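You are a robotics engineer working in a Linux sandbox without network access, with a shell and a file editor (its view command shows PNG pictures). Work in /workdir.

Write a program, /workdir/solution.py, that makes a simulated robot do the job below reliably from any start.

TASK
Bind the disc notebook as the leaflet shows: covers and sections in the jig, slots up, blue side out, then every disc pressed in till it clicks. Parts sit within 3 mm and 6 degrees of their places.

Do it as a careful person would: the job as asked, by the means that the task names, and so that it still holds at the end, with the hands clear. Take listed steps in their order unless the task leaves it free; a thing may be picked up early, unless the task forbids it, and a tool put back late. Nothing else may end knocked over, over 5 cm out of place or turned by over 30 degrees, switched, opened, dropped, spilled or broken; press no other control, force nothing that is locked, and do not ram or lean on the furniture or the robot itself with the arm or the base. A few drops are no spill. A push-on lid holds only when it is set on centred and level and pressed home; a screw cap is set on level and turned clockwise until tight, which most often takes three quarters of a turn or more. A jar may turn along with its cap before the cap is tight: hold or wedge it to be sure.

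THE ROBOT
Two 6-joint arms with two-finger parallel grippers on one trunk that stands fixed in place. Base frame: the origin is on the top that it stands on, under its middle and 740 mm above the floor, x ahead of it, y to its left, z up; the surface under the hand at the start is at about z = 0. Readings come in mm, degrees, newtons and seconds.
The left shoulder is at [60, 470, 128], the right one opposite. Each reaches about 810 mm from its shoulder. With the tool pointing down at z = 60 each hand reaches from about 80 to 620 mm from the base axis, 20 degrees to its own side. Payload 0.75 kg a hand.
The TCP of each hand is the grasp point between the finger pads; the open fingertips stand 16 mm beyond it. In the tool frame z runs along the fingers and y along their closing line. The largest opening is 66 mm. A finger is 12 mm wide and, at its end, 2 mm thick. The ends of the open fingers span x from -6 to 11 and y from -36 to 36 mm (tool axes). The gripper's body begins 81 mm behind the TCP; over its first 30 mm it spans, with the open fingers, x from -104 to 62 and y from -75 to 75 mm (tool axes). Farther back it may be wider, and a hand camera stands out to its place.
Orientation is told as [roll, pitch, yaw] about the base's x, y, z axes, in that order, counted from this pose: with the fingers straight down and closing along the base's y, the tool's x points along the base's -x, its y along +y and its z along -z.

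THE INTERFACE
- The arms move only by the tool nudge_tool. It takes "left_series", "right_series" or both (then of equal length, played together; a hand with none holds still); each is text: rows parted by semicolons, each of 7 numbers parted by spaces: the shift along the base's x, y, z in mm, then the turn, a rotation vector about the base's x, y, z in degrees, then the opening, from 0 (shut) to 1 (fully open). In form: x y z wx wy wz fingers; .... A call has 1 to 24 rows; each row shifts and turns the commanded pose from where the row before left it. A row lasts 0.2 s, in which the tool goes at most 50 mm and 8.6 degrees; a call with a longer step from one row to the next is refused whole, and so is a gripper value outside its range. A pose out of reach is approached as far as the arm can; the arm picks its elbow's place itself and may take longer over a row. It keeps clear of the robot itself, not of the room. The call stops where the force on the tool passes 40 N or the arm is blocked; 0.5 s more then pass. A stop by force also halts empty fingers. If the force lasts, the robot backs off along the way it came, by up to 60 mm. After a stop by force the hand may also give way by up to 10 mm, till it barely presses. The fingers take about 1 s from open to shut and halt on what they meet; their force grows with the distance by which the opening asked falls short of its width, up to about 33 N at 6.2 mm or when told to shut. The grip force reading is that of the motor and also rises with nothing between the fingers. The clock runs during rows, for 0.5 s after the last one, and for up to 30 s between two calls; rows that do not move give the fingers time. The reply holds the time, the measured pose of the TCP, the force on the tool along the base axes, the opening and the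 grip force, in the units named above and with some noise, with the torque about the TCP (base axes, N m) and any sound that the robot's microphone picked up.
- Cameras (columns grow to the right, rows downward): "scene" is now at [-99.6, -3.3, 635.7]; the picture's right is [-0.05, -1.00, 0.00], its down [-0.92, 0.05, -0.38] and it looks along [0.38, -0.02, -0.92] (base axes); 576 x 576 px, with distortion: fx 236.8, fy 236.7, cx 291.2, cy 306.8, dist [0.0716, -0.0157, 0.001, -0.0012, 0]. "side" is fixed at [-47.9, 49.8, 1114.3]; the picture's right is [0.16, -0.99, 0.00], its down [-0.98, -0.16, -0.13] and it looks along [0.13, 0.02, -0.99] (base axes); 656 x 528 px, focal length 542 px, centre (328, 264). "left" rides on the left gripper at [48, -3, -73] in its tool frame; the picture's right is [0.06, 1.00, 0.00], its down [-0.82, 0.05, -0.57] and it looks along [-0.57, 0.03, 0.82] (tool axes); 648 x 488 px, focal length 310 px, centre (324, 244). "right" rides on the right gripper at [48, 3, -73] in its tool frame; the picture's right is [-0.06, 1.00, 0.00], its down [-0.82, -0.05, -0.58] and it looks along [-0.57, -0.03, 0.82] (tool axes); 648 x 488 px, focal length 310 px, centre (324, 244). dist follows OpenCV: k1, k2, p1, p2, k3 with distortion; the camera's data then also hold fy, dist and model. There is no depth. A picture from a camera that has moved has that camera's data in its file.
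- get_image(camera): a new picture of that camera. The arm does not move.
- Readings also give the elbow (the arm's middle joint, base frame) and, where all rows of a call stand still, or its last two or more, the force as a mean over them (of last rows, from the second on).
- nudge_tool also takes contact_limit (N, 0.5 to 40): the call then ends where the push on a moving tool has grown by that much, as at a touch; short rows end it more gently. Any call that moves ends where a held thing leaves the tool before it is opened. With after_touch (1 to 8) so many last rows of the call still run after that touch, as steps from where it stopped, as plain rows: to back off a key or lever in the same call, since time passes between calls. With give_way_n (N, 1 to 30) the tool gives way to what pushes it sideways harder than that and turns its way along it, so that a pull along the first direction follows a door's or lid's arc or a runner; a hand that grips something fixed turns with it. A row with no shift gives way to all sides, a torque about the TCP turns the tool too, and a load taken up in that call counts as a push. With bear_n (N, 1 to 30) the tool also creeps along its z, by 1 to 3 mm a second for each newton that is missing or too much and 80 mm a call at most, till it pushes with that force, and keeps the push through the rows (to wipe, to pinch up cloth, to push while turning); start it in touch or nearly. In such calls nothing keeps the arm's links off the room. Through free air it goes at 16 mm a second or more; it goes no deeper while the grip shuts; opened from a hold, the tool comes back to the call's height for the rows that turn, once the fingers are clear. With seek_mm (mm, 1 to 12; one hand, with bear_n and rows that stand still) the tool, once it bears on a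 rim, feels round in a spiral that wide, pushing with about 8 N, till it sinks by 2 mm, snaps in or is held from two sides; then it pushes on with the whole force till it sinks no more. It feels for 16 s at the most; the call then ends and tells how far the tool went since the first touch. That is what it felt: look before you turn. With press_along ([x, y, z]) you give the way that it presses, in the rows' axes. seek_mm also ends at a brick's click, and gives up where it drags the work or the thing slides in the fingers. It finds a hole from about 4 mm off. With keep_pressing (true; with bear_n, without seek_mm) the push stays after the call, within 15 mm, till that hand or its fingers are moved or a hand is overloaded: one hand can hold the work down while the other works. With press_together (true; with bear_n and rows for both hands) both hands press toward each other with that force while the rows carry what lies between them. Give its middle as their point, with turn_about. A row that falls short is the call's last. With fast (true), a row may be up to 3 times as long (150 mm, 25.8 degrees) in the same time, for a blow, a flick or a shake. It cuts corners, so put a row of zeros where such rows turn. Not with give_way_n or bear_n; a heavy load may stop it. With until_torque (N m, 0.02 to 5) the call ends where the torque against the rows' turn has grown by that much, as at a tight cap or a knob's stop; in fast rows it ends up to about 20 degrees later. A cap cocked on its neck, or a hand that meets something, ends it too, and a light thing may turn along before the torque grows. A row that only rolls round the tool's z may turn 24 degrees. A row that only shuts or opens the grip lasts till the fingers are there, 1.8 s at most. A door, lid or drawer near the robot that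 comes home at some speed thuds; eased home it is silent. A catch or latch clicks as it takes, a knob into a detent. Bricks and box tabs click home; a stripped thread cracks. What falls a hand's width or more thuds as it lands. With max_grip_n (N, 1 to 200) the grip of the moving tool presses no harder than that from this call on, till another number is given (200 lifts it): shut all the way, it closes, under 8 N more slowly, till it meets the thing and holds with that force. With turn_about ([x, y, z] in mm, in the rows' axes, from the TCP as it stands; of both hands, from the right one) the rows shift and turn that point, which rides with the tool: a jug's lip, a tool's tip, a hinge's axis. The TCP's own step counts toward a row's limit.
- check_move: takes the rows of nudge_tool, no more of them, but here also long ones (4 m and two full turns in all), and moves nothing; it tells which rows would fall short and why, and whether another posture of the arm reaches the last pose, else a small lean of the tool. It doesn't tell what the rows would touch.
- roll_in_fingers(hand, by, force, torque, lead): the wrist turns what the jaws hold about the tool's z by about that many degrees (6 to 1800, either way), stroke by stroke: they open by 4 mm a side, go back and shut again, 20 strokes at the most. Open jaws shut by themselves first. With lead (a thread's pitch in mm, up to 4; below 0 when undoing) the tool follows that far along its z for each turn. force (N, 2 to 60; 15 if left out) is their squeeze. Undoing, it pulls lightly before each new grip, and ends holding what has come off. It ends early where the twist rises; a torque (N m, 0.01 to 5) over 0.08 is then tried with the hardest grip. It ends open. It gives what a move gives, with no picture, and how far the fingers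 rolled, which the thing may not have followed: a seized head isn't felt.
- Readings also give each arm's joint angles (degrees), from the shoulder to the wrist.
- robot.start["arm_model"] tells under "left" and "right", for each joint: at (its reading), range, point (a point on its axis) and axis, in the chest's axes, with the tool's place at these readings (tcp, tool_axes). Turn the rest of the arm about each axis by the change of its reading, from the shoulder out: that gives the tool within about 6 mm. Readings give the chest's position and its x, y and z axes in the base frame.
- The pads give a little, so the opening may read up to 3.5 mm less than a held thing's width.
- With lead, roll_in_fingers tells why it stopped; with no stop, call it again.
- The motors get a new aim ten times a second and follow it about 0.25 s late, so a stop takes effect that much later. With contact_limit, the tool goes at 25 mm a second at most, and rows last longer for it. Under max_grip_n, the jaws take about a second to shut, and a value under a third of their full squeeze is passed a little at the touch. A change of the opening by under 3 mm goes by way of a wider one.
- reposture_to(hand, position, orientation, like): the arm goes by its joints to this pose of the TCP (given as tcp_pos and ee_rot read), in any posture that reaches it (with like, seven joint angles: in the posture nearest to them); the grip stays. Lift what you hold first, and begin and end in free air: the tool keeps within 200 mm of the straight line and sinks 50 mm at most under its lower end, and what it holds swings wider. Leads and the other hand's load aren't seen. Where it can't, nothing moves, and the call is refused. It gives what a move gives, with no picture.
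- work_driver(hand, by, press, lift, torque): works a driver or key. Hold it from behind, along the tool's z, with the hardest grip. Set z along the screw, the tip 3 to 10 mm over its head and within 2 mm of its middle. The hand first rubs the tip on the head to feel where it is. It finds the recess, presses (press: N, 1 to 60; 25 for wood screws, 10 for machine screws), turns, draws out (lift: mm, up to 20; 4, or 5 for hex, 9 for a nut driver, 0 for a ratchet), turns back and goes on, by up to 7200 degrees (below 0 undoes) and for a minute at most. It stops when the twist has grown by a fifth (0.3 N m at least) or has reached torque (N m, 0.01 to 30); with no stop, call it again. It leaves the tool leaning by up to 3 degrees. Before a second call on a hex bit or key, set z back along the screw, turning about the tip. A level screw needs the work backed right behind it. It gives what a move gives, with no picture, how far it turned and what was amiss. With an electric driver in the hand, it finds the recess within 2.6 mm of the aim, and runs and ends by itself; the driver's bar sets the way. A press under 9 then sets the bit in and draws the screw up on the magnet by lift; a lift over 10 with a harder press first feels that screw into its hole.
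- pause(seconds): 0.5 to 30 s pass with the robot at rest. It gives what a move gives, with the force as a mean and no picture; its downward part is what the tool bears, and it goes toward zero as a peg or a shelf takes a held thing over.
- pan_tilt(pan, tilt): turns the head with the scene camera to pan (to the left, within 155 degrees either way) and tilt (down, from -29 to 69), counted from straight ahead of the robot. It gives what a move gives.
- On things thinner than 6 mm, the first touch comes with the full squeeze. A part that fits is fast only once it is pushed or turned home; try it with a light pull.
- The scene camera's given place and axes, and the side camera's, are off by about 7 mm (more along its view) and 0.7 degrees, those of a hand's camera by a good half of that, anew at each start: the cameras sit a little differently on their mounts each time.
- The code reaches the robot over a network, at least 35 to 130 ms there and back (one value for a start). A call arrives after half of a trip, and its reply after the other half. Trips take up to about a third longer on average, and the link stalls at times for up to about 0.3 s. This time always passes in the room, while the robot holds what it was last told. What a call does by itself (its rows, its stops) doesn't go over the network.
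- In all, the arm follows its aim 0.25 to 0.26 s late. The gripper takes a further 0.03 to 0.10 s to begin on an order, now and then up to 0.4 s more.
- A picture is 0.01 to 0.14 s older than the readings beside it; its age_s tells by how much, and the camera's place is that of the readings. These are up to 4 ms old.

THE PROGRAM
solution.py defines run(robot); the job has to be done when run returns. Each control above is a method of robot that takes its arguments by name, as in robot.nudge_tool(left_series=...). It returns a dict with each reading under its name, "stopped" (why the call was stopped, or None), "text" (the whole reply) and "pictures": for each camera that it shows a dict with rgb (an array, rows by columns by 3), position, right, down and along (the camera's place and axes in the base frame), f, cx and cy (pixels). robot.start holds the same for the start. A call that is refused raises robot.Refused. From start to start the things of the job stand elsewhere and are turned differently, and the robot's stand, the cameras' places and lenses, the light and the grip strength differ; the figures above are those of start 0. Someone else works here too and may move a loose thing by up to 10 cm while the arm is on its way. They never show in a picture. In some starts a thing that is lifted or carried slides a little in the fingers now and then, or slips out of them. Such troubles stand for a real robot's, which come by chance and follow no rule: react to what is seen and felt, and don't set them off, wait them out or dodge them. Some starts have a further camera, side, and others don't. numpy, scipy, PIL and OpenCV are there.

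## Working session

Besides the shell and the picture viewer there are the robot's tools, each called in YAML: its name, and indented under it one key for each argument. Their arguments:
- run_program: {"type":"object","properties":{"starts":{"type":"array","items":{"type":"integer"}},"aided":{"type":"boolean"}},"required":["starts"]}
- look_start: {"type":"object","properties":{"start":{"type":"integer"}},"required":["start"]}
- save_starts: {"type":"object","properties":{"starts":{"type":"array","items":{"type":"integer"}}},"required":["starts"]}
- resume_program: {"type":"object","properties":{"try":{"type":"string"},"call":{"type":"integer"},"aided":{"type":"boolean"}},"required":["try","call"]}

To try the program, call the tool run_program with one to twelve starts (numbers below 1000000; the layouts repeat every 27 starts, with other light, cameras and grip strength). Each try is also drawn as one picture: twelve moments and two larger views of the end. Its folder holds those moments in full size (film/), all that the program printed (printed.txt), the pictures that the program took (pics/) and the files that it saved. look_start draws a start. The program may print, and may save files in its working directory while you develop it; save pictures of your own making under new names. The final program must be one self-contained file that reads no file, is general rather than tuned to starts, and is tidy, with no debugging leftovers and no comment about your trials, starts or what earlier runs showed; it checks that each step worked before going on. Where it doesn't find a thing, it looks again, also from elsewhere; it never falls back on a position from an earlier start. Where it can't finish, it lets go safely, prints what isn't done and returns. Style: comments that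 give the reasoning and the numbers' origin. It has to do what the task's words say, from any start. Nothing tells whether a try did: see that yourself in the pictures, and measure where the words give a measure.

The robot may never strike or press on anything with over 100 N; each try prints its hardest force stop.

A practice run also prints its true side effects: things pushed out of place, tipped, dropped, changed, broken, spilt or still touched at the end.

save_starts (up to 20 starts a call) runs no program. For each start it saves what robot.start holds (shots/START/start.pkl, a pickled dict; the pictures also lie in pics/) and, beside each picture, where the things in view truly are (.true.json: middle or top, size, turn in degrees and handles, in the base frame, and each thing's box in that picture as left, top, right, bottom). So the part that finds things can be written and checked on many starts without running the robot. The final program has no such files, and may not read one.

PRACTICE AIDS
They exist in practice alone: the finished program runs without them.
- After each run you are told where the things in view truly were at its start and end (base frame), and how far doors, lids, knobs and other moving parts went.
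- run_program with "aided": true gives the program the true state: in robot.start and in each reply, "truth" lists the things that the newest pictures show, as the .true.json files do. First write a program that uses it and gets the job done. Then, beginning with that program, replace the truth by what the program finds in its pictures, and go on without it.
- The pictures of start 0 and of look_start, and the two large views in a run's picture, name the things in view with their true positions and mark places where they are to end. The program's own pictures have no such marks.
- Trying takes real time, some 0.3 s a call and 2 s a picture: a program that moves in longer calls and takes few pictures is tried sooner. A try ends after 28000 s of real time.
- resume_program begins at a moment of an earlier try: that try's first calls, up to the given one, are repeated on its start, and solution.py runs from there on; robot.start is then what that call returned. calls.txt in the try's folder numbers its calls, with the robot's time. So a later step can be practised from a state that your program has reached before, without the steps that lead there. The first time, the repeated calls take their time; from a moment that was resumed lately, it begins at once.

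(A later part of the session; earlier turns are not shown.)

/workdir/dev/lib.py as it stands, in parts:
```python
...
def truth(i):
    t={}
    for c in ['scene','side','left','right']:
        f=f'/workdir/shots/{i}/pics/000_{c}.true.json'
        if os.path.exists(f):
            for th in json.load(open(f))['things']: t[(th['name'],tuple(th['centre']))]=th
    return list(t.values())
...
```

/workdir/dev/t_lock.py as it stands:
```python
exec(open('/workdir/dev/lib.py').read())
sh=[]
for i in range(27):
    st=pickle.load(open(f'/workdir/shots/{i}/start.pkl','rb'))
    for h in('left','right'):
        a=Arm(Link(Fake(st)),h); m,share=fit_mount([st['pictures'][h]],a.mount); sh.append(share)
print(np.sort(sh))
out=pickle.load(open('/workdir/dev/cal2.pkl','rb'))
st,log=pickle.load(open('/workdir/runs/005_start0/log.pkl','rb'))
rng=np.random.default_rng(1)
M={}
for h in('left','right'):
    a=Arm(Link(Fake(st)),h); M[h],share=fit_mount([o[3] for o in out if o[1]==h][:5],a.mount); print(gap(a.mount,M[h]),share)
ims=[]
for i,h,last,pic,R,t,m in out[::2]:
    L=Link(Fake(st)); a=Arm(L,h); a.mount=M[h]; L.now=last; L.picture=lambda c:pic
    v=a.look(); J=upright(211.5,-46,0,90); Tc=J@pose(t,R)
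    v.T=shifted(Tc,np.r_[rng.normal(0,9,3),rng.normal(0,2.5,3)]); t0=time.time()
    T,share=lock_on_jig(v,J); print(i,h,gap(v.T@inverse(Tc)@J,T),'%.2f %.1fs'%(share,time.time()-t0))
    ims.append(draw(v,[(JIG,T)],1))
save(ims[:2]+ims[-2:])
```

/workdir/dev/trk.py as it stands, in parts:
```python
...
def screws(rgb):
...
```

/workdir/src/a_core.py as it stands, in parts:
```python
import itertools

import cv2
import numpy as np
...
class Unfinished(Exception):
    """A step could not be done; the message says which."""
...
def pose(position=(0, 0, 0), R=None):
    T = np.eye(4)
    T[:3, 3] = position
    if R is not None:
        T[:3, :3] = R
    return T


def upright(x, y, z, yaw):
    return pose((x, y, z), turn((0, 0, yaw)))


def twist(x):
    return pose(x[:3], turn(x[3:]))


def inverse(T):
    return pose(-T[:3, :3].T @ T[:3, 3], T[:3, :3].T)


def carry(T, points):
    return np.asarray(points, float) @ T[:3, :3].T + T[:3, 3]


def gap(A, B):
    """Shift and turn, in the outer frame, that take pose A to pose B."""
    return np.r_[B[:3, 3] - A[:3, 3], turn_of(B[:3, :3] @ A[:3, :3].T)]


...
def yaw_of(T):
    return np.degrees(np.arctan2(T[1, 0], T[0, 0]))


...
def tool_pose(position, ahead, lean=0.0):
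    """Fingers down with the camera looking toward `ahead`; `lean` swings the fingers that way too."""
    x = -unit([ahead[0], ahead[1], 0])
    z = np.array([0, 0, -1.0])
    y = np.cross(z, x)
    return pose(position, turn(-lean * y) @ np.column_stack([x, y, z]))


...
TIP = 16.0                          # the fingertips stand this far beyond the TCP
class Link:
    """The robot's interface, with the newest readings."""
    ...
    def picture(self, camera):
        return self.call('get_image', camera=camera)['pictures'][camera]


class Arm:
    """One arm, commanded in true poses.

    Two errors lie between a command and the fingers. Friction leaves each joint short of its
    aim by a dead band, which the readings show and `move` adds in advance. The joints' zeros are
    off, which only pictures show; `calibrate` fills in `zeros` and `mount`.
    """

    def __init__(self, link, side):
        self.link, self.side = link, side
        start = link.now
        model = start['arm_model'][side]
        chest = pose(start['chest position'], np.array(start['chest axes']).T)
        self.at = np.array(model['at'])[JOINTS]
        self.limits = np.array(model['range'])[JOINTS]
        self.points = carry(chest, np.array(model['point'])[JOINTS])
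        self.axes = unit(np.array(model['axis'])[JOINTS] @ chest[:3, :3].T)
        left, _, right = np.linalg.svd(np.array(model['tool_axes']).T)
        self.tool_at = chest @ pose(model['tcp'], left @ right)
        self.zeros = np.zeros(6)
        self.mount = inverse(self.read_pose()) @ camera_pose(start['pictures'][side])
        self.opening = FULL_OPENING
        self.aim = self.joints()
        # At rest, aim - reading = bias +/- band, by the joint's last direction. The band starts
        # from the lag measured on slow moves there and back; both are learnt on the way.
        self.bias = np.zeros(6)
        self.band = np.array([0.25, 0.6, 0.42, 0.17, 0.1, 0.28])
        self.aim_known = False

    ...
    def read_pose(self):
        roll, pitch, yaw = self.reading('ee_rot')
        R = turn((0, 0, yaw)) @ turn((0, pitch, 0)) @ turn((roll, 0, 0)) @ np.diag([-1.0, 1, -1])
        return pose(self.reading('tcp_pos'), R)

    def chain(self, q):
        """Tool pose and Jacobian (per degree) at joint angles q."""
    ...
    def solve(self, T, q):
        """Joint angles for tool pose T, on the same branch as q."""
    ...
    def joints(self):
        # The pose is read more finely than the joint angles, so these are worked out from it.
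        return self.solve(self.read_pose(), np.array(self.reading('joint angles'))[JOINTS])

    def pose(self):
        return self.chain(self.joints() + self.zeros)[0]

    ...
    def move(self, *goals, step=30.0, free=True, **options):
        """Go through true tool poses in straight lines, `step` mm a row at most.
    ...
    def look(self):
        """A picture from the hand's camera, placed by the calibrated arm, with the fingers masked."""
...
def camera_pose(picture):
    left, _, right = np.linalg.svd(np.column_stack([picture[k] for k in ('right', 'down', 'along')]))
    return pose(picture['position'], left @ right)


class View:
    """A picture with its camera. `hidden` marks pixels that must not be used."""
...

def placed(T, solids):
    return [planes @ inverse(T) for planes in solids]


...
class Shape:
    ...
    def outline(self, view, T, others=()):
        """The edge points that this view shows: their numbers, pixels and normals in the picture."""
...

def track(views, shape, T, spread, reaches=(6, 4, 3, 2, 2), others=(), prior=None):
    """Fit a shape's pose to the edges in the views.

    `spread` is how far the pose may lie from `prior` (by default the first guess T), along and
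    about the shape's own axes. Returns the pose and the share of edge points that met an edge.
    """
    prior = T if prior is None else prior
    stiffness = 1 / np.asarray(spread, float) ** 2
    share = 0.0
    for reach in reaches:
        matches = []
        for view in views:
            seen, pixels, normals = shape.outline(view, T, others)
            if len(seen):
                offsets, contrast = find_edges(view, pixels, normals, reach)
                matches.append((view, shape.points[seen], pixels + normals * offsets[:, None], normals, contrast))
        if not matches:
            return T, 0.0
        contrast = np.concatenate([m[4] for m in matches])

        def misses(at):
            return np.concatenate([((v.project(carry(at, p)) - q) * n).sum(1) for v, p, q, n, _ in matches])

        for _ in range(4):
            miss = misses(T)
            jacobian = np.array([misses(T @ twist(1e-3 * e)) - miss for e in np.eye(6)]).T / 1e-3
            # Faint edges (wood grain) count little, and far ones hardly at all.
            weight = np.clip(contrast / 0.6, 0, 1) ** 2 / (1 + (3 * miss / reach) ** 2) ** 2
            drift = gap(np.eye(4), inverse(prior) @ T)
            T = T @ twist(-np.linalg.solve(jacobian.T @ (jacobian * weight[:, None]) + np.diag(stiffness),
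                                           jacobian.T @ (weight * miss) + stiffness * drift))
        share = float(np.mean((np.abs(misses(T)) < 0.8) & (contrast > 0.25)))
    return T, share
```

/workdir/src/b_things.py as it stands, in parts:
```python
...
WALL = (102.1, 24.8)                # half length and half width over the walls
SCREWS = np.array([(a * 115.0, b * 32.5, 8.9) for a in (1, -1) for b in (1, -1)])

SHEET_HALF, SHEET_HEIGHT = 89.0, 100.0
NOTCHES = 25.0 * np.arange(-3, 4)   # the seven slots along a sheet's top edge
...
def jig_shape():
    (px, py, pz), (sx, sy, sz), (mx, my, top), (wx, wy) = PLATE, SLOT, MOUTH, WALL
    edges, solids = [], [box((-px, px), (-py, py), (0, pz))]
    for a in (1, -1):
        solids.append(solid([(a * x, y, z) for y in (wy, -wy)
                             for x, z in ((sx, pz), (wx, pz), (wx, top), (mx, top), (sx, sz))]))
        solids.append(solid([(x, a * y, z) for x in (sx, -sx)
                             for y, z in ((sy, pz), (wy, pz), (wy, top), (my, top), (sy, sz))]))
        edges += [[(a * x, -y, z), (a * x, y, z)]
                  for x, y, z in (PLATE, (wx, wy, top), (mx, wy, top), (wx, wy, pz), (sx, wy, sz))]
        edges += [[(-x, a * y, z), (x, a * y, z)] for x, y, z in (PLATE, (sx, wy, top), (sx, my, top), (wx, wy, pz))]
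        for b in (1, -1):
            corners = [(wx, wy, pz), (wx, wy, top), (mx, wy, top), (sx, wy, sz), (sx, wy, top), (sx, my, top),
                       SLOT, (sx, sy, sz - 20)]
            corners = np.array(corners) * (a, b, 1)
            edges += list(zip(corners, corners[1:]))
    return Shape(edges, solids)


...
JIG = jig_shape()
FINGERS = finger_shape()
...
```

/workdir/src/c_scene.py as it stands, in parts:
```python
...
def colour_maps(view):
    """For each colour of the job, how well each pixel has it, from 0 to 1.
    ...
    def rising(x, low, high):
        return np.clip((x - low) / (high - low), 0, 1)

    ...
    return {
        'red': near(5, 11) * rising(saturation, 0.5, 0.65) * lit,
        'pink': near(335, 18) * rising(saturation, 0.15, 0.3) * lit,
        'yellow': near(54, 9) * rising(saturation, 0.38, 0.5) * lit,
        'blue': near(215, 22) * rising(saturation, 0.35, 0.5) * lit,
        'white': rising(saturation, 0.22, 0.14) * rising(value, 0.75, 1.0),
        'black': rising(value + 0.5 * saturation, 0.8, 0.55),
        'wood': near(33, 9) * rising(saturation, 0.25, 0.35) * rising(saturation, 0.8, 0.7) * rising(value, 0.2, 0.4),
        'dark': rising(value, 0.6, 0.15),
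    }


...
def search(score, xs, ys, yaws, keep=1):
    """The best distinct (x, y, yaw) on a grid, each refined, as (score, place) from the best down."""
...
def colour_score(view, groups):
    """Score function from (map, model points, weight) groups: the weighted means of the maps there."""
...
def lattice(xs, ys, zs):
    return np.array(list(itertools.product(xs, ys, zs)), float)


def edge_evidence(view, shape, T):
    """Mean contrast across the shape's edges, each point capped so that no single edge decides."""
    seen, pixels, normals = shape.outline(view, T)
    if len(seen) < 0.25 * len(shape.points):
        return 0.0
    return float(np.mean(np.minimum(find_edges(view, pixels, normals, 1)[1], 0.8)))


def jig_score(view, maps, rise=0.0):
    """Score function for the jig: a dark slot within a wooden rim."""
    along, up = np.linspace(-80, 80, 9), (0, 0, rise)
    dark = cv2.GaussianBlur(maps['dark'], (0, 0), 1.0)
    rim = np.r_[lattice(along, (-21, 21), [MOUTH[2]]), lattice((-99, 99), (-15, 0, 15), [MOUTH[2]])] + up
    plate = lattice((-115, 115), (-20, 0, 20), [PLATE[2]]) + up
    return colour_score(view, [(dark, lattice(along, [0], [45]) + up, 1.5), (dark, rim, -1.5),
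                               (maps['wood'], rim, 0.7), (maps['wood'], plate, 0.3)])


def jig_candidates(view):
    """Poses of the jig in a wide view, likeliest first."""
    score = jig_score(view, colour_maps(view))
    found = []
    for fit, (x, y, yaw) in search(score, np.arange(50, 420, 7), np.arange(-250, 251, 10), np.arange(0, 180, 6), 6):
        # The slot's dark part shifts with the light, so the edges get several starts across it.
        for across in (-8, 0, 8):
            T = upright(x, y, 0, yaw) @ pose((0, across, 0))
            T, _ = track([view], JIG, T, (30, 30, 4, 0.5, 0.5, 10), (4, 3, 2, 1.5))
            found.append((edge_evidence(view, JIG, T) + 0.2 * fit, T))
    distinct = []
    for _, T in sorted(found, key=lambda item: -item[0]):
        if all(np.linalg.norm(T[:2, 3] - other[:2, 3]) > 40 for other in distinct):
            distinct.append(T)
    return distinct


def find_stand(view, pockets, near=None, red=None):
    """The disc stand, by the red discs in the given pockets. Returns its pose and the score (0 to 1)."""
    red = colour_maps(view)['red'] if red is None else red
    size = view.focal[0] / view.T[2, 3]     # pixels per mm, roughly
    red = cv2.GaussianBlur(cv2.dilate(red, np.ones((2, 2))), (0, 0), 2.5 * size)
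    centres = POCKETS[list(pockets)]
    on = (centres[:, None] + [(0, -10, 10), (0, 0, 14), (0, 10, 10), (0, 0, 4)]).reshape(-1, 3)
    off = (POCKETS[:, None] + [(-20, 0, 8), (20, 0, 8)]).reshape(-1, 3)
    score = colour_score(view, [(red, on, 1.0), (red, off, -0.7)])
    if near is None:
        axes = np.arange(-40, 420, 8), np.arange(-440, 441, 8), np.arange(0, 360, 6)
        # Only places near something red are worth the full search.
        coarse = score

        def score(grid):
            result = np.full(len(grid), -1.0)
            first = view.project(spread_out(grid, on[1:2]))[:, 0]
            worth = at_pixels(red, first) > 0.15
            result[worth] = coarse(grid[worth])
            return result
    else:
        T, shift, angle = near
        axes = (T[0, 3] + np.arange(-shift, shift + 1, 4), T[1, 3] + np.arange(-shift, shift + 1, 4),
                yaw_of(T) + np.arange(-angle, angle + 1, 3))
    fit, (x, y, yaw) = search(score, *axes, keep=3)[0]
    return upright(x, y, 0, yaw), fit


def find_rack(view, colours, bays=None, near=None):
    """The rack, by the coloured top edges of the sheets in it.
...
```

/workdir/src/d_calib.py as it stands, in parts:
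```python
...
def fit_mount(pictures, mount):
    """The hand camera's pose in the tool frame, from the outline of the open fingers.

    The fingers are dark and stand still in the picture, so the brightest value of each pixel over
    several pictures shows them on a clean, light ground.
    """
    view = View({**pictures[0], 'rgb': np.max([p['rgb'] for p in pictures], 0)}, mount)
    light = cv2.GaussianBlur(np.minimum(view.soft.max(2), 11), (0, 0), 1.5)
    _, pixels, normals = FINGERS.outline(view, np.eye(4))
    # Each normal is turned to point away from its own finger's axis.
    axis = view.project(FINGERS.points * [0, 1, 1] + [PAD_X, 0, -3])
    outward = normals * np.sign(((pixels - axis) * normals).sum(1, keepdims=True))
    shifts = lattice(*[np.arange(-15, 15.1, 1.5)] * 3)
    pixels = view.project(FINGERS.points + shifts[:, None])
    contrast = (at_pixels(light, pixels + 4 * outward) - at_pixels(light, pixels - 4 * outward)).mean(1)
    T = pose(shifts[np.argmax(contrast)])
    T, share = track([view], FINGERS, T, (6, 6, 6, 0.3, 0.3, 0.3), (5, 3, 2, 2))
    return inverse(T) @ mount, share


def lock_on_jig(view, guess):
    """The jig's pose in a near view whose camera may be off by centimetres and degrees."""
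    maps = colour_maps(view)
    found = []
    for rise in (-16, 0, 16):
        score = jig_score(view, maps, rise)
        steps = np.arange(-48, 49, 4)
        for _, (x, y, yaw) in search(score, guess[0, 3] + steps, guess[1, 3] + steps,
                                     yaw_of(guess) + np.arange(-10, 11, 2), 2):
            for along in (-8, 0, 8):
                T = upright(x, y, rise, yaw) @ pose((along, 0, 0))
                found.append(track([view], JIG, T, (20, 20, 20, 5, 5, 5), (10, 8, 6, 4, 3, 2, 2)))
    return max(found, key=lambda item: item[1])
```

View /workdir/pics/z.png

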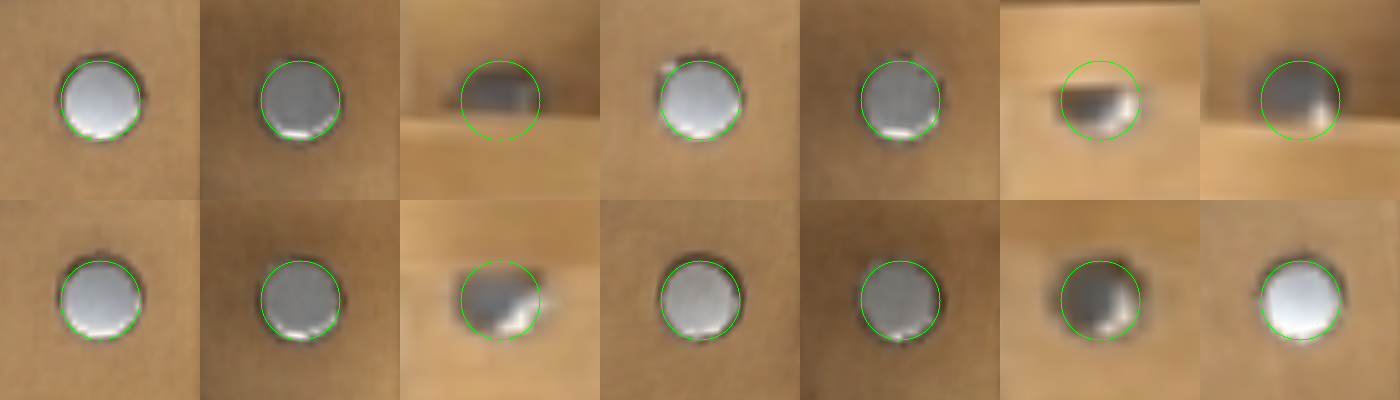

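```bash
cd /workdir; python3 - <<'E'
s=open('src/a_core.py').read()
s=s.replace("import itertools\n","import itertools\nfrom collections import namedtuple\n")
s=s.replace('''def track(views, shape''','''Fit = namedtuple('Fit', 'T share covariance')


def track(views, shape''')
s=s.replace('''about the shape's own axes. Returns the pose and the share of edge points that met an edge.
    """''','''about the shape's own axes. The fit holds the pose, the share of edge points that met an edge,
    and the pose's covariance on those axes for edges that are good to a pixel.
    """''')
s=s.replace("            return T, 0.0\n","            return Fit(T, 0.0, np.diag(1 / stiffness))\n")
s=s.replace("    share = 0.0\n    for reach","    for reach")
old=s[s.index("            T = T @ twist(-np.linalg.solve(jacobian.T @ (jacobian * weight"):]
s=s.replace(old,'''            covariance = np.linalg.inv(jacobian.T @ (jacobian * weight[:, None]) + np.diag(stiffness))
            T = T @ twist(-covariance @ (jacobian.T @ (weight * miss) + stiffness * drift))
    return Fit(T, float(np.mean((np.abs(misses(T)) < 0.8) & (contrast > 0.25))), covariance)
''')
s=s.replace('''def placed(T''','''def ring(radius, sides):
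    """Corners of a closed polygon in the xy plane that stands for a circle."""
    angles = np.linspace(0, 2 * np.pi, sides + 1)
    return radius * (1 + 3.3 / sides ** 2) * np.column_stack([np.cos(angles), np.sin(angles), 0 * angles])


def path(corners):
    return list(zip(corners, corners[1:]))


def placed(T''')
open('src/a_core.py','w').write(s)
s=open('src/b_things.py').read()
s=s.replace('''            corners = np.array(corners) * (a, b, 1)
            edges += list(zip(corners, corners[1:]))
''','''            edges += path(np.array(corners) * (a, b, 1))
    for screw in SCREWS:
        edges += path(screw + ring(SCREW_RADIUS, 8))
''')
s=s.replace("for b in (1, -1)])\n","for b in (1, -1)])\nSCREW_RADIUS = 4.0\n",1)
open('src/b_things.py','w').write(s)
s=open('src/c_scene.py').read()
s=s.replace("T, _ = track([view], JIG, T, (30, 30, 4, 0.5, 0.5, 10), (4, 3, 2, 1.5))","T = track([view], JIG, T, (30, 30, 4, 0.5, 0.5, 10), (4, 3, 2, 1.5)).T")
s=s.replace("""        'dark': rising""","""        'steel': rising(saturation, 0.3, 0.18) * rising(value, 0.3, 0.45),
        'dark': rising""")
s=s.replace("""    return colour_score(view, [(dark, lattice(along, [0], [45]) + up, 1.5), (dark, rim, -1.5),
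                               (maps['wood'], rim, 0.7), (maps['wood'], plate, 0.3)])""",
"""    size = view.focal[0] / view.T[2, 3]     # pixels per mm, roughly
    spots = cv2.GaussianBlur(maps['steel'], (0, 0), 3 * size) - cv2.GaussianBlur(maps['steel'], (0, 0), 8 * size)
    return colour_score(view, [(dark, lattice(along, [0], [45]) + up, 1.5), (dark, rim, -1.5),
                               (maps['wood'], rim, 0.7), (maps['wood'], plate, 0.3), (spots, SCREWS + up, 3.0)])""")
s=s.replace("a dark slot within a wooden rim.","a dark slot within a wooden rim, and four bright screws.")
open('src/c_scene.py','w').write(s)
s=open('src/d_calib.py').read()
s=s.replace('''    T, share = track([view], FINGERS, T, (6, 6, 6, 0.3, 0.3, 0.3), (5, 3, 2, 2))
    return inverse(T) @ mount, share''','''    fit = track([view], FINGERS, T, (6, 6, 6, 0.3, 0.3, 0.3), (5, 3, 2, 2))
    return inverse(fit.T) @ mount, fit.share''')
old=s[s.index("def lock_on_jig"):]
s=s.replace(old,'''def best_track(views, shape, starts, spread, kicks, enough, reaches=(8, 6, 4, 3, 2, 2), others=(), tries=60):
    """Track from several first guesses, then from kicks off the best one until the share is `enough`.

    Parallel edges a few millimetres apart trap a single fit; a kick of that size frees it.
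    """
    best = max((track(views, shape, T, spread, reaches, others) for T in starts), key=lambda fit: fit.share)
    for kick in np.random.default_rng(0).normal(size=(tries, 6)):
        if best.share >= enough:
            break
        fit = track(views, shape, best.T @ twist(kick * kicks), spread, reaches, others)
        best = max(best, fit, key=lambda fit: fit.share)
    return best


def lock_on_jig(view, guess):
    """The jig's pose in a near view whose camera may be off by centimetres and degrees."""
    maps, steps = colour_maps(view), np.arange(-48, 49, 4)
    starts = [upright(x, y, rise, yaw) for rise in (-16, 0, 16)
              for _, (x, y, yaw) in search(jig_score(view, maps, rise), guess[0, 3] + steps, guess[1, 3] + steps,
                                           yaw_of(guess) + np.arange(-10, 11, 2), 2)]
    fit = best_track([view], JIG, starts, (20, 20, 20, 5, 5, 5), (6, 5, 8, 2.5, 2.5, 0.7), 0.8, tries=120)
    return track([view], JIG, fit.T, (20, 20, 20, 5, 5, 5), (3, 2, 2))
''')
open('src/d_calib.py','w').write(s)
E
sed -i 's/T,share=lock_on_jig(v,J)/T,share,cov=lock_on_jig(v,J)/; s/time.time()-t0))$/time.time()-t0),np.sqrt(np.diag(cov)))/; s/in out\[::2\]/in out/' dev/t_lock.py; python3 dev/t_lock.py | tail -40; python3 dev/t_scene.py | cut -c1-60 | awk '{printf "%s | ",$0; if(NR%2==0)print ""}'
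```

```text
3 left [-0.09 -0.16 -0.16 -0.12  0.04 -0.11] 0.87 0.3s [0.11 0.12 0.20 0.12 0.09 0.05]
125 left [-0.13 -0.22 -0.30 -0.13  0.06 -0.13] 0.87 0.3s [0.08 0.11 0.15 0.11 0.07 0.04]
127 left [ 0.18  0.02  0.11 -0.03 -0.17 -0.04] 0.86 0.3s [0.13 0.14 0.23 0.14 0.09 0.05]
129 left [ 0.35 -0.05  0.03 -0.07 -0.34  0.12] 0.85 0.3s [0.11 0.15 0.25 0.15 0.10 0.05]
131 left [ 0.09 -0.05 -0.02 -0.07 -0.10 -0.02] 0.89 0.3s [0.08 0.11 0.14 0.11 0.06 0.04]
133 left [ 0.51 -0.21 -0.03 -0.17 -0.45  0.11] 0.83 0.3s [0.13 0.16 0.29 0.16 0.11 0.06]
135 left [ 0.11 -0.12 -0.10 -0.08 -0.08 -0.04] 0.87 0.3s [0.10 0.12 0.17 0.12 0.07 0.05]
137 left [ 0.50  0.02  0.15 -0.02 -0.38  0.11] 0.82 0.3s [0.18 0.16 0.30 0.16 0.11 0.06]
139 left [ 0.17 -0.02  0.07 -0.05 -0.16  0.00] 0.89 0.3s [0.11 0.13 0.20 0.13 0.08 0.05]
141 left [ 0.31  0.02  0.19 -0.01 -0.32 -0.00] 0.88 0.3s [0.15 0.15 0.27 0.16 0.10 0.05]
143 left [ 0.34 -0.19 -0.04 -0.16 -0.28  0.07] 0.86 0.3s [0.10 0.13 0.21 0.13 0.09 0.05]
145 left [ 0.32 -0.13 -0.05 -0.09 -0.26  0.08] 0.88 0.3s [0.09 0.11 0.15 0.11 0.07 0.04]
147 left [ 0.37  0.05  0.12 -0.06 -0.34  0.03] 0.86 0.3s [0.15 0.14 0.22 0.14 0.09 0.05]
149 left [ 0.30  0.06  0.14 -0.02 -0.28  0.03] 0.86 0.3s [0.16 0.13 0.24 0.14 0.09 0.05]
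151 left [ 0.43 -0.10 -0.07 -0.08 -0.42  0.10] 0.82 0.3s [0.12 0.16 0.25 0.16 0.10 0.05]
153 left [ 0.24  0.02  0.06 -0.05 -0.24 -0.02] 0.85 0.3s [0.14 0.15 0.24 0.15 0.09 0.05]
155 left [ 0.17  0.01 -0.02 -0.05 -0.17 -0.02] 0.85 0.3s [0.14 0.12 0.19 0.13 0.09 0.04]
157 left [ 0.35  0.09  0.30 -0.03 -0.36 -0.02] 0.83 0.3s [0.18 0.17 0.30 0.17 0.11 0.06]
159 left [ 0.42  0.09  0.09 -0.03 -0.40 -0.01] 0.85 0.3s [0.16 0.16 0.22 0.16 0.09 0.05]
161 left [-0.04 -0.09 -0.03 -0.07  0.02 -0.11] 0.87 0.3s [0.14 0.14 0.24 0.14 0.09 0.05]
163 left [ 0.23 -0.06 -0.05 -0.10 -0.28  0.06] 0.83 0.3s [0.15 0.14 0.30 0.14 0.13 0.05]
165 left [-0.07 -0.08 -0.13 -0.05  0.04 -0.08] 0.85 0.3s [0.12 0.15 0.26 0.15 0.09 0.05]
167 left [ 1.39  0.25  0.41  0.10 -1.26  0.08] 0.81 0.3s [0.10 0.11 0.18 0.11 0.08 0.04]
169 left [ 0.23  0.01 -0.00 -0.01 -0.22  0.02] 0.87 0.3s [0.11 0.13 0.19 0.13 0.08 0.05]
171 left [ 0.21 -0.03 -0.01 -0.07 -0.23  0.04] 0.81 0.3s [0.13 0.12 0.23 0.12 0.11 0.05]
194 right [ 0.18 -0.01 -0.02  0.02 -0.13  0.00] 0.91 0.3s [0.09 0.10 0.15 0.11 0.06 0.04]
196 right [ 0.41 -0.01  0.26  0.06 -0.40  0.03] 0.87 0.3s [0.15 0.14 0.26 0.14 0.10 0.05]
204 right [ 0.17 -0.04  0.07  0.02 -0.17  0.01] 0.90 0.8s [0.10 0.11 0.16 0.11 0.07 0.04]
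210 right [ 1.07  0.00  0.20  0.03 -0.98 -0.32] 0.88 0.3s [0.09 0.12 0.17 0.13 0.07 0.05]
216 right [ 0.35  0.02  0.18  0.07 -0.27 -0.01] 0.87 0.3s [0.12 0.14 0.26 0.14 0.11 0.05]
218 right [ 0.37 -0.19  0.22 -0.07 -0.42 -0.03] 0.83 0.3s [0.14 0.13 0.27 0.14 0.10 0.05]
220 right [ 0.94 -0.07  0.32  0.03 -0.81 -0.23] 0.89 0.3s [0.13 0.13 0.24 0.14 0.09 0.05]
222 right [ 0.65 -0.00  0.06  0.03 -0.61 -0.13] 0.90 0.3s [0.09 0.11 0.16 0.11 0.07 0.04]
224 right [ 0.96 -0.23 -1.22 -0.61 -0.07 -0.52] 0.89 0.3s [0.12 0.23 0.36 0.22 0.17 0.12]
226 right [ 0.48 -0.37  0.24 -0.33 -1.04 -0.27] 0.81 1.0s [0.10 0.19 0.26 0.20 0.13 0.11]
228 right [ 0.32 -0.11 -0.70 -0.37  0.17 -0.23] 0.86 0.3s [0.11 0.16 0.26 0.17 0.18 0.11]
230 right [ 0.34 -0.00 -0.59 -0.19  0.06 -0.09] 0.90 0.3s [0.11 0.17 0.29 0.18 0.17 0.10]
234 right [ 0.20 -0.01 -0.05  0.07 -0.25  0.03] 0.87 0.3s [0.09 0.15 0.17 0.16 0.16 0.10]
236 right [ 0.16 -0.05  0.02 -0.04 -0.01 -0.04] 0.90 0.3s [0.10 0.16 0.22 0.17 0.20 0.10]
238 right [ 0.27 -0.04 -0.04 -0.09 -0.19 -0.05] 0.91 0.3s [0.10 0.15 0.20 0.17 0.20 0.10]
0 [214.1 -45.5   1.1] 90.4 0.62 0.36 stand 1.00 err 6.2 0.7s | 1 [146.3 -53.   -6.9] 90.0 0.67 0.39 stand 0.99 err 23.3 0.7 | 
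2 [164.9  -0.3  -6.1] 89.7 0.68 0.40 stand 0.99 err 6.4 0.7s | 3 [208.9 -50.8  -3.6] 89.9 0.70 0.40 stand 0.99 err 4.1 0.7s | 
4 [201.4 -60.1  -1.3] 89.6 0.59 0.34 stand 0.99 err 18.2 0.7 | 5 [160.7   9.   -9.3] 90.2 0.57 0.38 stand 0.99 err 14.0 0.7 | 
6 [210.3 -54.2   6.9] 90.4 0.65 0.39 stand 1.00 err 11.2 0.7 | 7 [214.7 -45.8  -7.4] 90.3 0.67 0.41 stand 0.98 err 9.9 0.7s | 
8 [163.6   3.3   9.6] 90.3 0.64 0.29 stand 0.99 err 6.9 0.7s | 9 [217.7   2.8  -7. ] 89.8 0.62 0.39 stand 0.97 err 12.1 0.7 | 
10 [207.9  -2.9  -2.7] 89.8 0.63 0.36 stand 0.99 err 7.0 0.7 | 11 [152.1   6.1   7.1] 90.5 0.68 0.00 stand 0.98 err 4.4 0.7 | 
12 [95.5 66.7  2.9] 90.5 0.66 0.42 stand 1.00 err 18.7 0.7s  | 13 [209.1 -61.6   2.3] 89.7 0.58 0.34 stand 0.99 err 12.0 0. | 
14 [208.1 -58.9  -8.7] 89.7 0.65 0.38 stand 0.99 err 9.0 0.7 | 15 [201.4 -59.9  -3.7] 89.8 0.64 0.38 stand 0.99 err 15.4 0. | 
16 [206.4 -55.1   7.9] 89.8 0.55 0.35 stand 0.99 err 8.4 0.7 | 17 [ 98.3 -48.9 -13.2] 90.0 0.69 0.41 stand 0.99 err 17.2 0. | 
18 [213.  -65.7   7.4] 89.7 0.70 0.38 stand 0.99 err 16.6 0. | 19 [210.6 -55.4  -5.4] 89.5 0.70 0.34 stand 1.00 err 5.4 0.7 | 
20 [210.1 -48.2   2.4] 89.8 0.55 0.35 stand 0.99 err 4.5 0.7 | 21 [145.8   0.2   1.9] 90.0 0.66 0.37 stand 0.99 err 15.9 0. | 
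22 [160.7 -49.8   2.9] 89.9 0.62 0.43 stand 1.00 err 13.3 0. | 23 [219.4 -58.4   0.8] 87.9 0.61 0.39 stand 0.99 err 8.4 0.7 | 
24 [207.9 -52.    0.2] 90.8 0.69 0.38 stand 0.99 err 2.1 0.7 | 25 [163.6   8.2  -0.8] 90.5 0.62 0.38 stand 0.98 err 13.4 0. | 
26 [208.8 -49.5  11.4] 89.5 0.64 0.40 stand 1.00 err 5.3 0.8 | 
```

```bash
cd /workdir; cat > dev/t_x.py <<'E'
exec(open('/workdir/dev/lib.py').read())
from collections import Counter
print(Counter(t['name'] for i in range(27) for t in truth(i)))
st=pickle.load(open('/workdir/shots/0/start.pkl','rb')); print(st.keys()); print(st['arm_model']['left']['range'])
for i in range(27):
    st=pickle.load(open(f'/workdir/shots/{i}/start.pkl','rb')); print(i,st['left_tcp_pos'],st['right_tcp_pos'],np.round(st['left_ee_rot']),st['head pan, tilt'],end='\n' if i%2 else ' | ')
E
python3 dev/t_x.py; cat src/d_calib.py | head -5; ls src
```

```text
Counter({'binding disc': 189, 'black back cover': 27, 'yellow leaf section': 27, 'white leaf section': 27, 'pink leaf section': 27, 'blue front cover': 27, 'left clip': 24, 'disc notebook leaflet': 23, 'disc stand': 23, 'sheet rack': 22, 'pen pot': 6, 'box lid': 4, 'clip box': 3, 'right clip': 1})
dict_keys(['stopped', 'text', 'time_s', 'left_tcp_pos', 'left_ee_rot', 'left_contact_force', 'left_ft_torque', 'left_opening', 'left_grip_force', 'left_joint angles', 'left_elbow', 'right_tcp_pos', 'right_ee_rot', 'right_contact_force', 'right_ft_torque', 'right_opening', 'right_grip_force', 'right_joint angles', 'right_elbow', 'chest position', 'chest axes', 'head pan, tilt', 'pictures', 'arm_model'])
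[[-175.0, 175.0], [-104.0, 70.0], [0.0, 0.0], [2.0, 178.0], [-175.0, 175.0], [-105.0, 126.0], [-175.0, 175.0]]
0 [300.3, 469.6, 316.3] [283.7, -308.1, 322.4] [0.00 1.00 0.00] [-3.1, 67.6] | 1 [396.6, 471.5, 300.8] [332.0, -422.2, 307.9] [0.00 1.00 0.00] [0.2, 66.3]
2 [319.5, 150.4, 236.0] [327.4, -131.0, 257.1] [ 1.00  1.00 -0.00] [1.4, 65.3] | 3 [337.8, 101.2, 235.0] [314.4, -160.4, 236.4] [ 1.00  1.00 -0.00] [-0.2, 59.2]
4 [288.0, 10.7, 234.5] [284.0, -308.4, 330.4] [ 1.00  1.00 -0.00] [-0.9, 69.1] | 5 [329.5, 258.6, 289.3] [337.2, -101.0, 234.8] [ 1.00  1.00 -0.00] [-1.7, 68.8]
6 [286.6, 27.8, 234.5] [371.3, -287.9, 265.1] [ 1.00  1.00 -0.00] [0.1, 67.2] | 7 [306.3, 176.6, 236.2] [334.2, -110.2, 235.4] [ 1.00  1.00 -0.00] [4.8, 64.5]
8 [385.2, 267.7, 236.5] [395.2, -468.4, 229.3] [ 1.00  1.00 -0.00] [1.5, 65.4] | 9 [335.6, 108.4, 234.7] [313.4, -163.0, 236.0] [ 1.00  1.00 -0.00] [6.3, 64.7]
10 [323.1, 142.2, 235.4] [339.4, -93.4, 234.8] [ 1.00  1.00 -0.00] [7.7, 59.4] | 11 [349.9, 48.3, 234.4] [304.7, -178.3, 236.9] [ 1.00  1.00 -0.00] [2.0, 61.9]
12 [289.9, 204.0, 279.6] [278.8, -72.1, 274.2] [ 1.00  1.00 -0.00] [-4.1, 67.3] | 13 [309.0, 172.6, 236.3] [334.1, -109.9, 234.8] [ 1.00  1.00 -0.00] [11.1, 68.8]
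14 [334.2, 113.3, 235.5] [295.0, -196.0, 305.4] [ 1.00  1.00 -0.00] [-0.7, 63.8] | 15 [346.6, 64.0, 234.2] [325.6, -262.8, 266.0] [ 1.00  1.00 -0.00] [1.6, 66.5]
16 [332.8, 116.7, 235.0] [385.6, -287.2, 236.6] [ 1.00  1.00 -0.00] [1.0, 55.8] | 17 [396.0, 468.3, 267.7] [369.3, -385.3, 274.0] [0.00 1.00 0.00] [2.4, 65.1]
18 [279.2, 72.5, 283.2] [327.0, -259.7, 236.9] [ 1.00  1.00 -0.00] [0.7, 68.8] | 19 [286.5, 29.3, 234.2] [269.5, -230.0, 314.6] [ 1.00  1.00 -0.00] [-0.7, 67.5]
20 [365.9, 287.1, 236.5] [343.0, -76.5, 234.5] [1.00 1.00 0.00] [10.0, 64.0] | 21 [280.2, 70.1, 271.2] [301.6, -184.6, 292.9] [ 1.00  1.00 -0.00] [4.7, 65.3]
22 [334.3, 113.4, 235.0] [315.3, -159.5, 236.1] [ 1.00  1.00 -0.00] [7.9, 68.8] | 23 [348.4, 57.9, 233.9] [304.4, -179.0, 277.3] [ 1.00  1.00 -0.00] [0.3, 68.8]
24 [349.0, 53.2, 234.1] [347.3, -231.9, 236.9] [ 1.00  1.00 -0.00] [1.1, 68.9] | 25 [425.3, 371.3, 236.5] [395.1, -470.1, 229.6] [ 0.00  1.00 -0.00] [7.9, 68.8]
26 [346.4, 67.9, 234.1] [303.7, -180.7, 266.2] [ 1.00  1.00 -0.00] [-1.2, 54.4] | 

# --------------------------------------------------------------- calibration

def fit_mount(pictures, mount):
a_core.py
b_things.py
c_scene.py
d_calib.py
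```

```bash
cd /workdir; cat >> src/d_calib.py <<'E'


def adjust(arms, sightings, jig):
    """Fit the arms' joint zeros, their cameras' aim and the jig's place to sightings of the jig.

    A sighting is (side, joint readings, the jig's pose in the camera, its covariance). The jig
    stands level on the table. Returns its pose and each sighting's misfit, in standard deviations.
    """
    tips = pose((0, 0, TIP))
    # Beside the picture's own doubt, the arm's flex differs a little from pose to pose.
    flex = np.diag([0.4, 0.4, 0.4, 0.15, 0.15, 0.15]) ** 2
    whiteners = [np.linalg.cholesky(np.linalg.inv(4 * s[3] + flex)).T for s in sightings]
    # Joint zeros may be off by degrees; the camera is tied to the fingertips by their outline.
    doubt = np.r_[np.full(6, 2.0), np.full(3, 0.3), np.full(3, 0.5)]

    def unpack(x):
        own = dict(zip(arms, x[3:].reshape(-1, 12)))
        mounts = {side: tips @ twist(own[side][6:]) @ inverse(tips) @ arms[side].fitted_mount for side in arms}
        return upright(x[0], x[1], 0, x[2]), own, mounts

    def misfits(x):
        T, own, mounts = unpack(x)
        return np.array([W @ gap(np.eye(4), inverse(T) @ arms[side].chain(q + own[side][:6])[0] @ mounts[side] @ seen)
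                         for W, (side, q, seen, _) in zip(whiteners, sightings)])

    first = np.r_[jig[:2, 3], yaw_of(jig), np.concatenate([np.r_[a.zeros, np.zeros(6)] for a in arms.values()])]
    x = least_squares(lambda x: np.r_[misfits(x).ravel(), (x[3:].reshape(-1, 12) / doubt).ravel(),
                                      (x[:3] - first[:3]) / (15, 15, 2)], first, loss='soft_l1', f_scale=2).x
    jig, own, mounts = unpack(x)
    for side, arm in arms.items():
        arm.zeros, arm.mount = own[side][:6], mounts[side]
    return jig, np.sqrt(np.mean(misfits(x) ** 2, 1))
E
python3 - <<'E'
s=open('/workdir/src/a_core.py').read()
s=s.replace("""        self.mount = inverse(self.read_pose()) @ camera_pose(start['pictures'][side])
""","""        self.mount = self.fitted_mount = inverse(self.read_pose()) @ camera_pose(start['pictures'][side])
""")
s=s.replace("`calibrate` fills in","`adjust` fills in")
open('/workdir/src/a_core.py','w').write(s)
E
cat > src/e_job.py <<'E'


# ------------------------------------------------------------------- the job

TRAVEL = 330.0      # TCP height that clears the leaflet (265 mm) on the way from and to the parking place


class Bench:
    """The two arms and what is known of the things on the table.

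    The jig's frame is turned so that its x points to the rack's end of it.
    """

    def __init__(self, robot):
        self.link = Link(robot)
        self.arms = {side: Arm(self.link, side) for side in ('left', 'right')}
        self.sightings = []
        self.jig = self.rack = self.stand = self.bays = self.sheet_side = self.disc_side = None

    @property
    def sheet_arm(self):
        return self.arms[self.sheet_side]

    @property
    def disc_arm(self):
        return self.arms[self.disc_side]

    def at_jig(self, position, ahead, lean=0.0):
        """A tool pose given in the jig's frame."""
        return self.jig @ tool_pose(position, ahead, lean)

    def park(self, arm):
        """Straight up, then out to the arm's own side."""
        now = arm.pose()
        own = 1 if arm.side == 'left' else -1
        arm.move(pose((*now[:2, 3], max(now[2, 3], TRAVEL)), now[:3, :3]),
                 tool_pose((290, own * 440, TRAVEL), (1, 0)), step=45)

    def head_views(self):
        """The head's view straight ahead and, for as long as the caller goes on, to the sides."""
        for pan, tilt in ((0, 68), (30, 68), (-30, 68), (0, 55), (60, 68), (-60, 68)):
            if np.abs(np.subtract(self.link.now['head pan, tilt'], (pan, tilt))).max() > 2:
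                self.link.call('pan_tilt', pan=pan, tilt=tilt)
            yield View(self.link.picture('scene'))

    def survey(self):
        """Find the jig, the rack and the stand, and share out the work between the arms."""
        start = self.link.now['pictures']
        for arm in self.arms.values():
            self.park(arm)
        for view in self.head_views():
            if self.jig is None:
                jig = jig_candidates(view)[0]
                self.jig = upright(*jig[:2, 3], 0, yaw_of(jig)) if edge_evidence(view, JIG, jig) > 0.47 else None
            if self.rack is None:
                rack, self.bays, fit = find_rack(view, list(SHEETS))
                self.rack = rack if fit > 0.4 else None
            if self.stand is None:
                stand, fit = find_stand(view, range(len(POCKETS)))
                self.stand = stand if fit > 0.7 else None
            if not any(T is None for T in (self.jig, self.rack, self.stand)):
                break
        else:
            raise Unfinished('the jig, the sheets and the discs were not all found')
        self.sheet_side, self.disc_side = ('left', 'right')[::1 if self.rack[1, 3] > self.stand[1, 3] else -1]
        if carry(inverse(self.jig), self.rack[:3, 3])[0] < 0:
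            self.jig = self.jig @ upright(0, 0, 0, 180)
        return start

    def sight_jig(self, arm):
        view = arm.look()
        fit = lock_on_jig(view, self.jig)
        if fit.share > 0.68:
            self.sightings.append((arm.side, arm.joints(), inverse(view.T) @ fit.T, fit.covariance))
        return fit.share

    def calibrate(self, arm, end, first_picture):
        """Look at the jig from several poses over the arm's own end of it (+1 or -1 along x)."""
        pictures = [first_picture, self.link.picture(arm.side)]
        arm.move(self.at_jig((end * 150, 0, TRAVEL - 30), (-end, 0)), step=45)
        pictures.append(self.link.picture(arm.side))
        arm.move(self.at_jig((end * 90, 0, 220), (-end, 0)))
        pictures.append(self.link.picture(arm.side))
        arm.fitted_mount, share = fit_mount(pictures, arm.mount)
        arm.mount = arm.fitted_mount
        note('mount', share)
        outward = np.sign(self.jig[0, 1])       # the jig's side that is away from the robot
        looks = [(90, 0, 220, 0, 0), (110, 30, 190, -0.25, 10), (70, 0, 175, 0.25, -8), (140, 15, 190, 0, 24),
                 (60, 20, 185, -0.1, 0), (85, 0, 175, 0.1, 5)]
        for along, across, z, sideways, lean in looks:
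            arm.move(self.at_jig((end * along, outward * across, z), (-end, outward * sideways), lean))
            note('sight', self.sight_jig(arm))
        if arm is self.disc_arm:
            for along, across, z in ((40, 0, 200), (-40, 10, 180), (0, 25, 170)):
                arm.move(self.at_jig((end * along, outward * across, z), (0, outward)))
                note('sight', self.sight_jig(arm))
        self.jig, misfit = adjust(self.arms, self.sightings, self.jig)
        note('jig', self.jig[:2, 3], yaw_of(self.jig), misfit, arm.zeros, gap(arm.fitted_mount, arm.mount))
        arm.move(self.at_jig((end * 200, outward * 15, 230), (-end, 0)))
E
cat > dev/wrap.py <<'E'


# ---- development wrapper
import pickle, os, time, traceback, sys
np.set_printoptions(precision=2,suppress=True,linewidth=200,floatmode='fixed')
LOG=[]; BASE=[0]; CHECK={}
def note(*a):
    print(f'[{BASE[0]+len(LOG)}]',*[round(float(x),2) if isinstance(x,(float,np.floating)) else x for x in a])
class Logged:
    def __init__(s,robot): s._r=robot; s.start=robot.start; s.Refused=robot.Refused
    def __getattr__(s,name):
        def call(**k):
            try: r=getattr(s._r,name)(**k)
            except s.Refused as e:
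                LOG.append((name,k,{'refused':str(e)})); note('REFUSED',name,e); raise
            LOG.append((name,k,r))
            if r.get('stopped'): note('STOP',r['stopped'])
            for line in r.get('text','').split('\n'):
                if any(w in line.lower() for w in('sound','heard','click','thud','short')): note('TEXT',line[:300])
            return r
        return call
def _plain(o): return pickle.dumps({k:v for k,v in vars(o).items() if k not in('link','arms')})
def checkpoint(b,name=''):
    n=BASE[0]+len(LOG); note('CHECKPOINT',name)
    CHECK[n]=(_plain(b),{s:_plain(a) for s,a in b.arms.items()},{k:v for k,v in b.link.now.items() if k!='pictures'})
def restore(cls,robot,state):
    b=cls.__new__(cls); b.link=Link(robot); b.link.now=state[2]; vars(b).update(pickle.loads(state[0])); b.arms={}
    for s,d in state[1].items():
        a=b.arms[s]=Arm.__new__(Arm); a.link=b.link; vars(a).update(pickle.loads(d))
    return b
def resumed(cls,robot,run,n):
    BASE[0]=n
    return restore(cls,robot,pickle.load(open(f'/workdir/runs/{run}/check.pkl','rb'))[n])
def run(robot):
    r=Logged(robot)
    try: main(r)
    except Exception: traceback.print_exc(file=sys.stdout)
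    finally:
        pickle.dump((robot.start,LOG,BASE[0]),open('log.pkl','wb')); pickle.dump(CHECK,open('check.pkl','wb'))
E
cat > dev/mk.sh <<'E'
#!/bin/bash
# usage: mk.sh main.py  -> development build in solution.py
cd /workdir; cat src/[a-y]_*.py dev/wrap.py $1 > solution.py; python3 -m py_compile solution.py
E
chmod +x dev/mk.sh; cat > dev/m1.py <<'E'
def main(robot):
    b=Bench(robot)
    start=b.survey(); note(b.jig[:2,3],b.rack[:2,3],b.bays,b.stand[:2,3])
    b.calibrate(b.sheet_arm,1,start[b.sheet_side])
    b.calibrate(b.disc_arm,-1,start[b.disc_side])
    checkpoint(b,'calibrated')
    a=b.sheet_arm; rng=np.random.default_rng(0)
    for k in range(16):
        g=b.at_jig(np.array([30,0,170])+rng.uniform(-1,1,3)*([30,20,20] if k<8 else [3,3,3]),(-1,0))
        a.move(g); e1=gap(g,a.pose()); a.move(g); e2=gap(g,a.pose()); a.move(g)
        note(e1,e2[:3],gap(g,a.pose())[:3],a.band)
    note(os.path.exists('/workdir/runs/005_start0/log.pkl'))
E
dev/mk.sh dev/m1.py
```

```text
(no output)
```

run_program:
  starts: [0]
  aided: true

```text
start 0: the program ran to its end; ended at 111 s after 94 calls; force stops 0; side effects: none; picture: runs/006_start0/film.png
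truly, at the start (base frame, mm): black back cover middle [48.0, 201.0, 62.0], turned -86.0 degrees; yellow leaf section middle [94.0, 204.0, 62.0], turned -86.0 degrees; white leaf section middle [184.0, 210.0, 62.0], turned -86.0 degrees; pink leaf section middle [4.0, 198.0, 62.0], turned -86.0 degrees; blue front cover middle [140.0, 207.0, 62.0], turned -86.0 degrees; binding disc middle [72.0, -222.0, 32.0], turned -111.0 degrees; binding disc middle [58.0, -259.0, 32.0], turned -111.0 degrees; binding disc middle [43.0, -296.0, 32.0], turned -111.0 degrees; binding disc middle [29.0, -334.0, 32.0], turned -111.0 degrees; binding disc middle [130.0, -266.0, 32.0], turned -111.0 degrees; binding disc middle [116.0, -303.0, 32.0], turned -111.0 degrees; binding disc middle [101.0, -340.0, 32.0], turned -111.0 degrees; disc notebook leaflet middle [472.0, -106.0, 133.0], turned -105.0 degrees; disc stand middle [82.0, -290.0, 11.0], turned -111.0 degrees; pen pot middle [560.0, 470.0, 49.0], turned -90.0 degrees; left clip middle [539.0, -453.0, 64.0], turned to -0.0 degrees (shut 0.0, open 100.0)
truly, at the end (base frame, mm): black back cover middle [48.0, 201.0, 62.0], turned -86.0 degrees; yellow leaf section middle [94.0, 204.0, 62.0], turned -86.0 degrees; white leaf section middle [184.0, 210.0, 62.0], turned -86.0 degrees; pink leaf section middle [4.0, 198.0, 62.0], turned -86.0 degrees; blue front cover middle [140.0, 207.0, 62.0], turned -86.0 degrees; binding disc middle [72.0, -222.0, 32.0], turned -111.0 degrees; binding disc middle [58.0, -259.0, 32.0], turned -111.0 degrees; binding disc middle [43.0, -296.0, 32.0], turned -111.0 degrees; binding disc middle [29.0, -334.0, 32.0], turned -111.0 degrees; binding disc middle [130.0, -266.0, 32.0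], turned -111.0 degrees; binding disc middle [116.0, -303.0, 32.0], turned -111.0 degrees; binding disc middle [101.0, -340.0, 32.0], turned -111.0 degrees; disc stand middle [82.0, -290.0, 11.0], turned -111.0 degrees; disc notebook leaflet middle [472.0, -106.0, 133.0], turned -105.0 degrees; sheet rack middle [94.0, 204.0, 21.0], turned -86.0 degrees; left clip middle [539.0, -453.0, 64.0], turned to -0.0 degrees (shut 0.0, open 100.0)
truly, parts that move: left clip turns from 0 (shut) to 100 (open) degrees: -0 at the start, -0 to -0 on the way, -0 at the end
, 'pink': 2, 'blue': -1} [  82.00 -282.00]
[9] mount 0.95
[11] sight 0.84
[13] sight 0.88
[15] sight 0.8
[17] sight 0.84
[19] sight 0.82
[21] sight 0.85
[21] jig [210.63 -48.13] 90.61 [0.53 0.41 0.66 0.38 0.67 0.24] [-0.17  0.15  0.58 -1.73 -0.62 -1.08] [-0.86 -0.24 -0.51 -0.21  0.63  0.07]
[27] mount 0.94
[29] sight 0.89
[31] sight 0.89
[33] sight 0.86
[35] sight 0.9
[37] sight 0.81
[39] sight 0.88
[41] sight 0.88
[43] sight 0.84
[45] sight 0.79
[45] jig [209.86 -47.01] 90.16 [0.47 0.61 0.68 0.43 0.67 0.29 0.61 0.51 0.38 0.49 1.44 0.21 0.63 0.69 1.01] [ 0.35 -0.08  0.61  0.43 -3.23  2.38] [-0.08  0.93 -0.31  0.51  0.33  0.13]
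[46] CHECKPOINT calibrated
[49] [ 0.20 -0.93 -1.56  0.02 -0.03  0.09] [-0.53  1.01 -4.55] [-0.10 -0.34 -0.36] [0.19 0.48 0.43 0.07 0.12 0.18]
[52] [-0.31 -0.15  2.95 -0.48 -0.34  0.31] [-0.92 -0.26  1.15] [ 0.77 -0.13 -7.68] [0.17 0.53 0.40 0.07 0.10 0.13]
[55] [-0.57 -0.90  1.34  0.16  0.05  0.01] [-0.67 -0.89  0.54] [1.12 0.46 0.73] [0.16 0.55 0.47 0.07 0.17 0.14]
[58] [ 1.19  0.43  0.80 -0.32  0.05 -0.33] [1.10 0.41 2.20] [-0.99 -0.52  0.82] [0.11 0.52 0.43 0.05 0.12 0.09]
[61] [-0.35 -0.19  0.43  0.15 -0.11  0.31] [-0.35 -0.98 -0.78] [-0.96  0.73 -1.18] [0.13 0.50 0.41 0.05 0.03 0.14]
[64] [-0.02  0.36  1.81 -0.37  0.04 -0.18] [ 0.68 -0.35  0.92] [ 0.67 -0.07 -4.48] [0.13 0.52 0.36 0.04 0.03 0.14]
[67] [ 0.23  1.90  0.34 -0.00 -0.14 -0.22] [0.44 0.77 2.93] [ 0.14 -0.53 -0.20] [0.13 0.43 0.31 0.03 0.03 0.10]
[70] [-0.73 -0.23 -0.31 -0.06  0.16 -0.11] [-0.73 -0.43 -0.11] [-0.15  1.09 -2.47] [0.13 0.43 0.31 0.03 0.04 0.11]
[73] [ 0.05 -2.05 -5.19  0.67  0.07  0.45] [ 0.64 -0.14 -1.60] [ 0.94 -0.05 -0.58] [0.13 0.49 0.34 0.03 0.07 0.16]
[76] [ 0.75 -0.61  0.48 -0.31 -0.15  0.01] [-0.76  0.58  1.05] [-0.55  0.17  1.76] [0.13 0.48 0.34 0.03 0.03 0.16]
[79] [ 0.07 -1.04  2.08 -0.60 -0.36 -0.00] [-0.44 -0.24 -0.52] [ 0.45  0.11 -3.22] [0.13 0.50 0.30 0.03 0.03 0.16]
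[82] [ 0.57  0.96 -0.28  0.48  0.17  0.03] [ 0.88 -0.34  0.21] [0.68 0.06 0.51] [0.13 0.50 0.25 0.03 0.05 0.16]
[85] [-1.71  0.97  0.18  0.08  0.06 -0.36] [-1.10 -0.25  1.68] [-0.51 -0.50 -1.62] [0.12 0.51 0.24 0.03 0.03 0.15]
[88] [-0.82 -0.02  0.66  0.18 -0.04  0.13] [ 0.17 -0.11  0.85] [ 0.48 -0.61  0.96] [0.13 0.50 0.20 0.03 0.04 0.10]
[91] [ 0.24  0.08 -4.30  0.09  0.36 -0.10] [ 0.63  1.77 -2.98] [ 0.86 -0.11  3.21] [0.11 0.51 0.11 0.05 0.03 0.07]
[94] [ 0.20 -1.78  0.95 -0.30 -0.25 -0.18] [-0.21 -0.05  0.45] [-1.61 -0.07  0.52] [0.11 0.48 0.12 0.03 0.07 0.06]
[94] True
```

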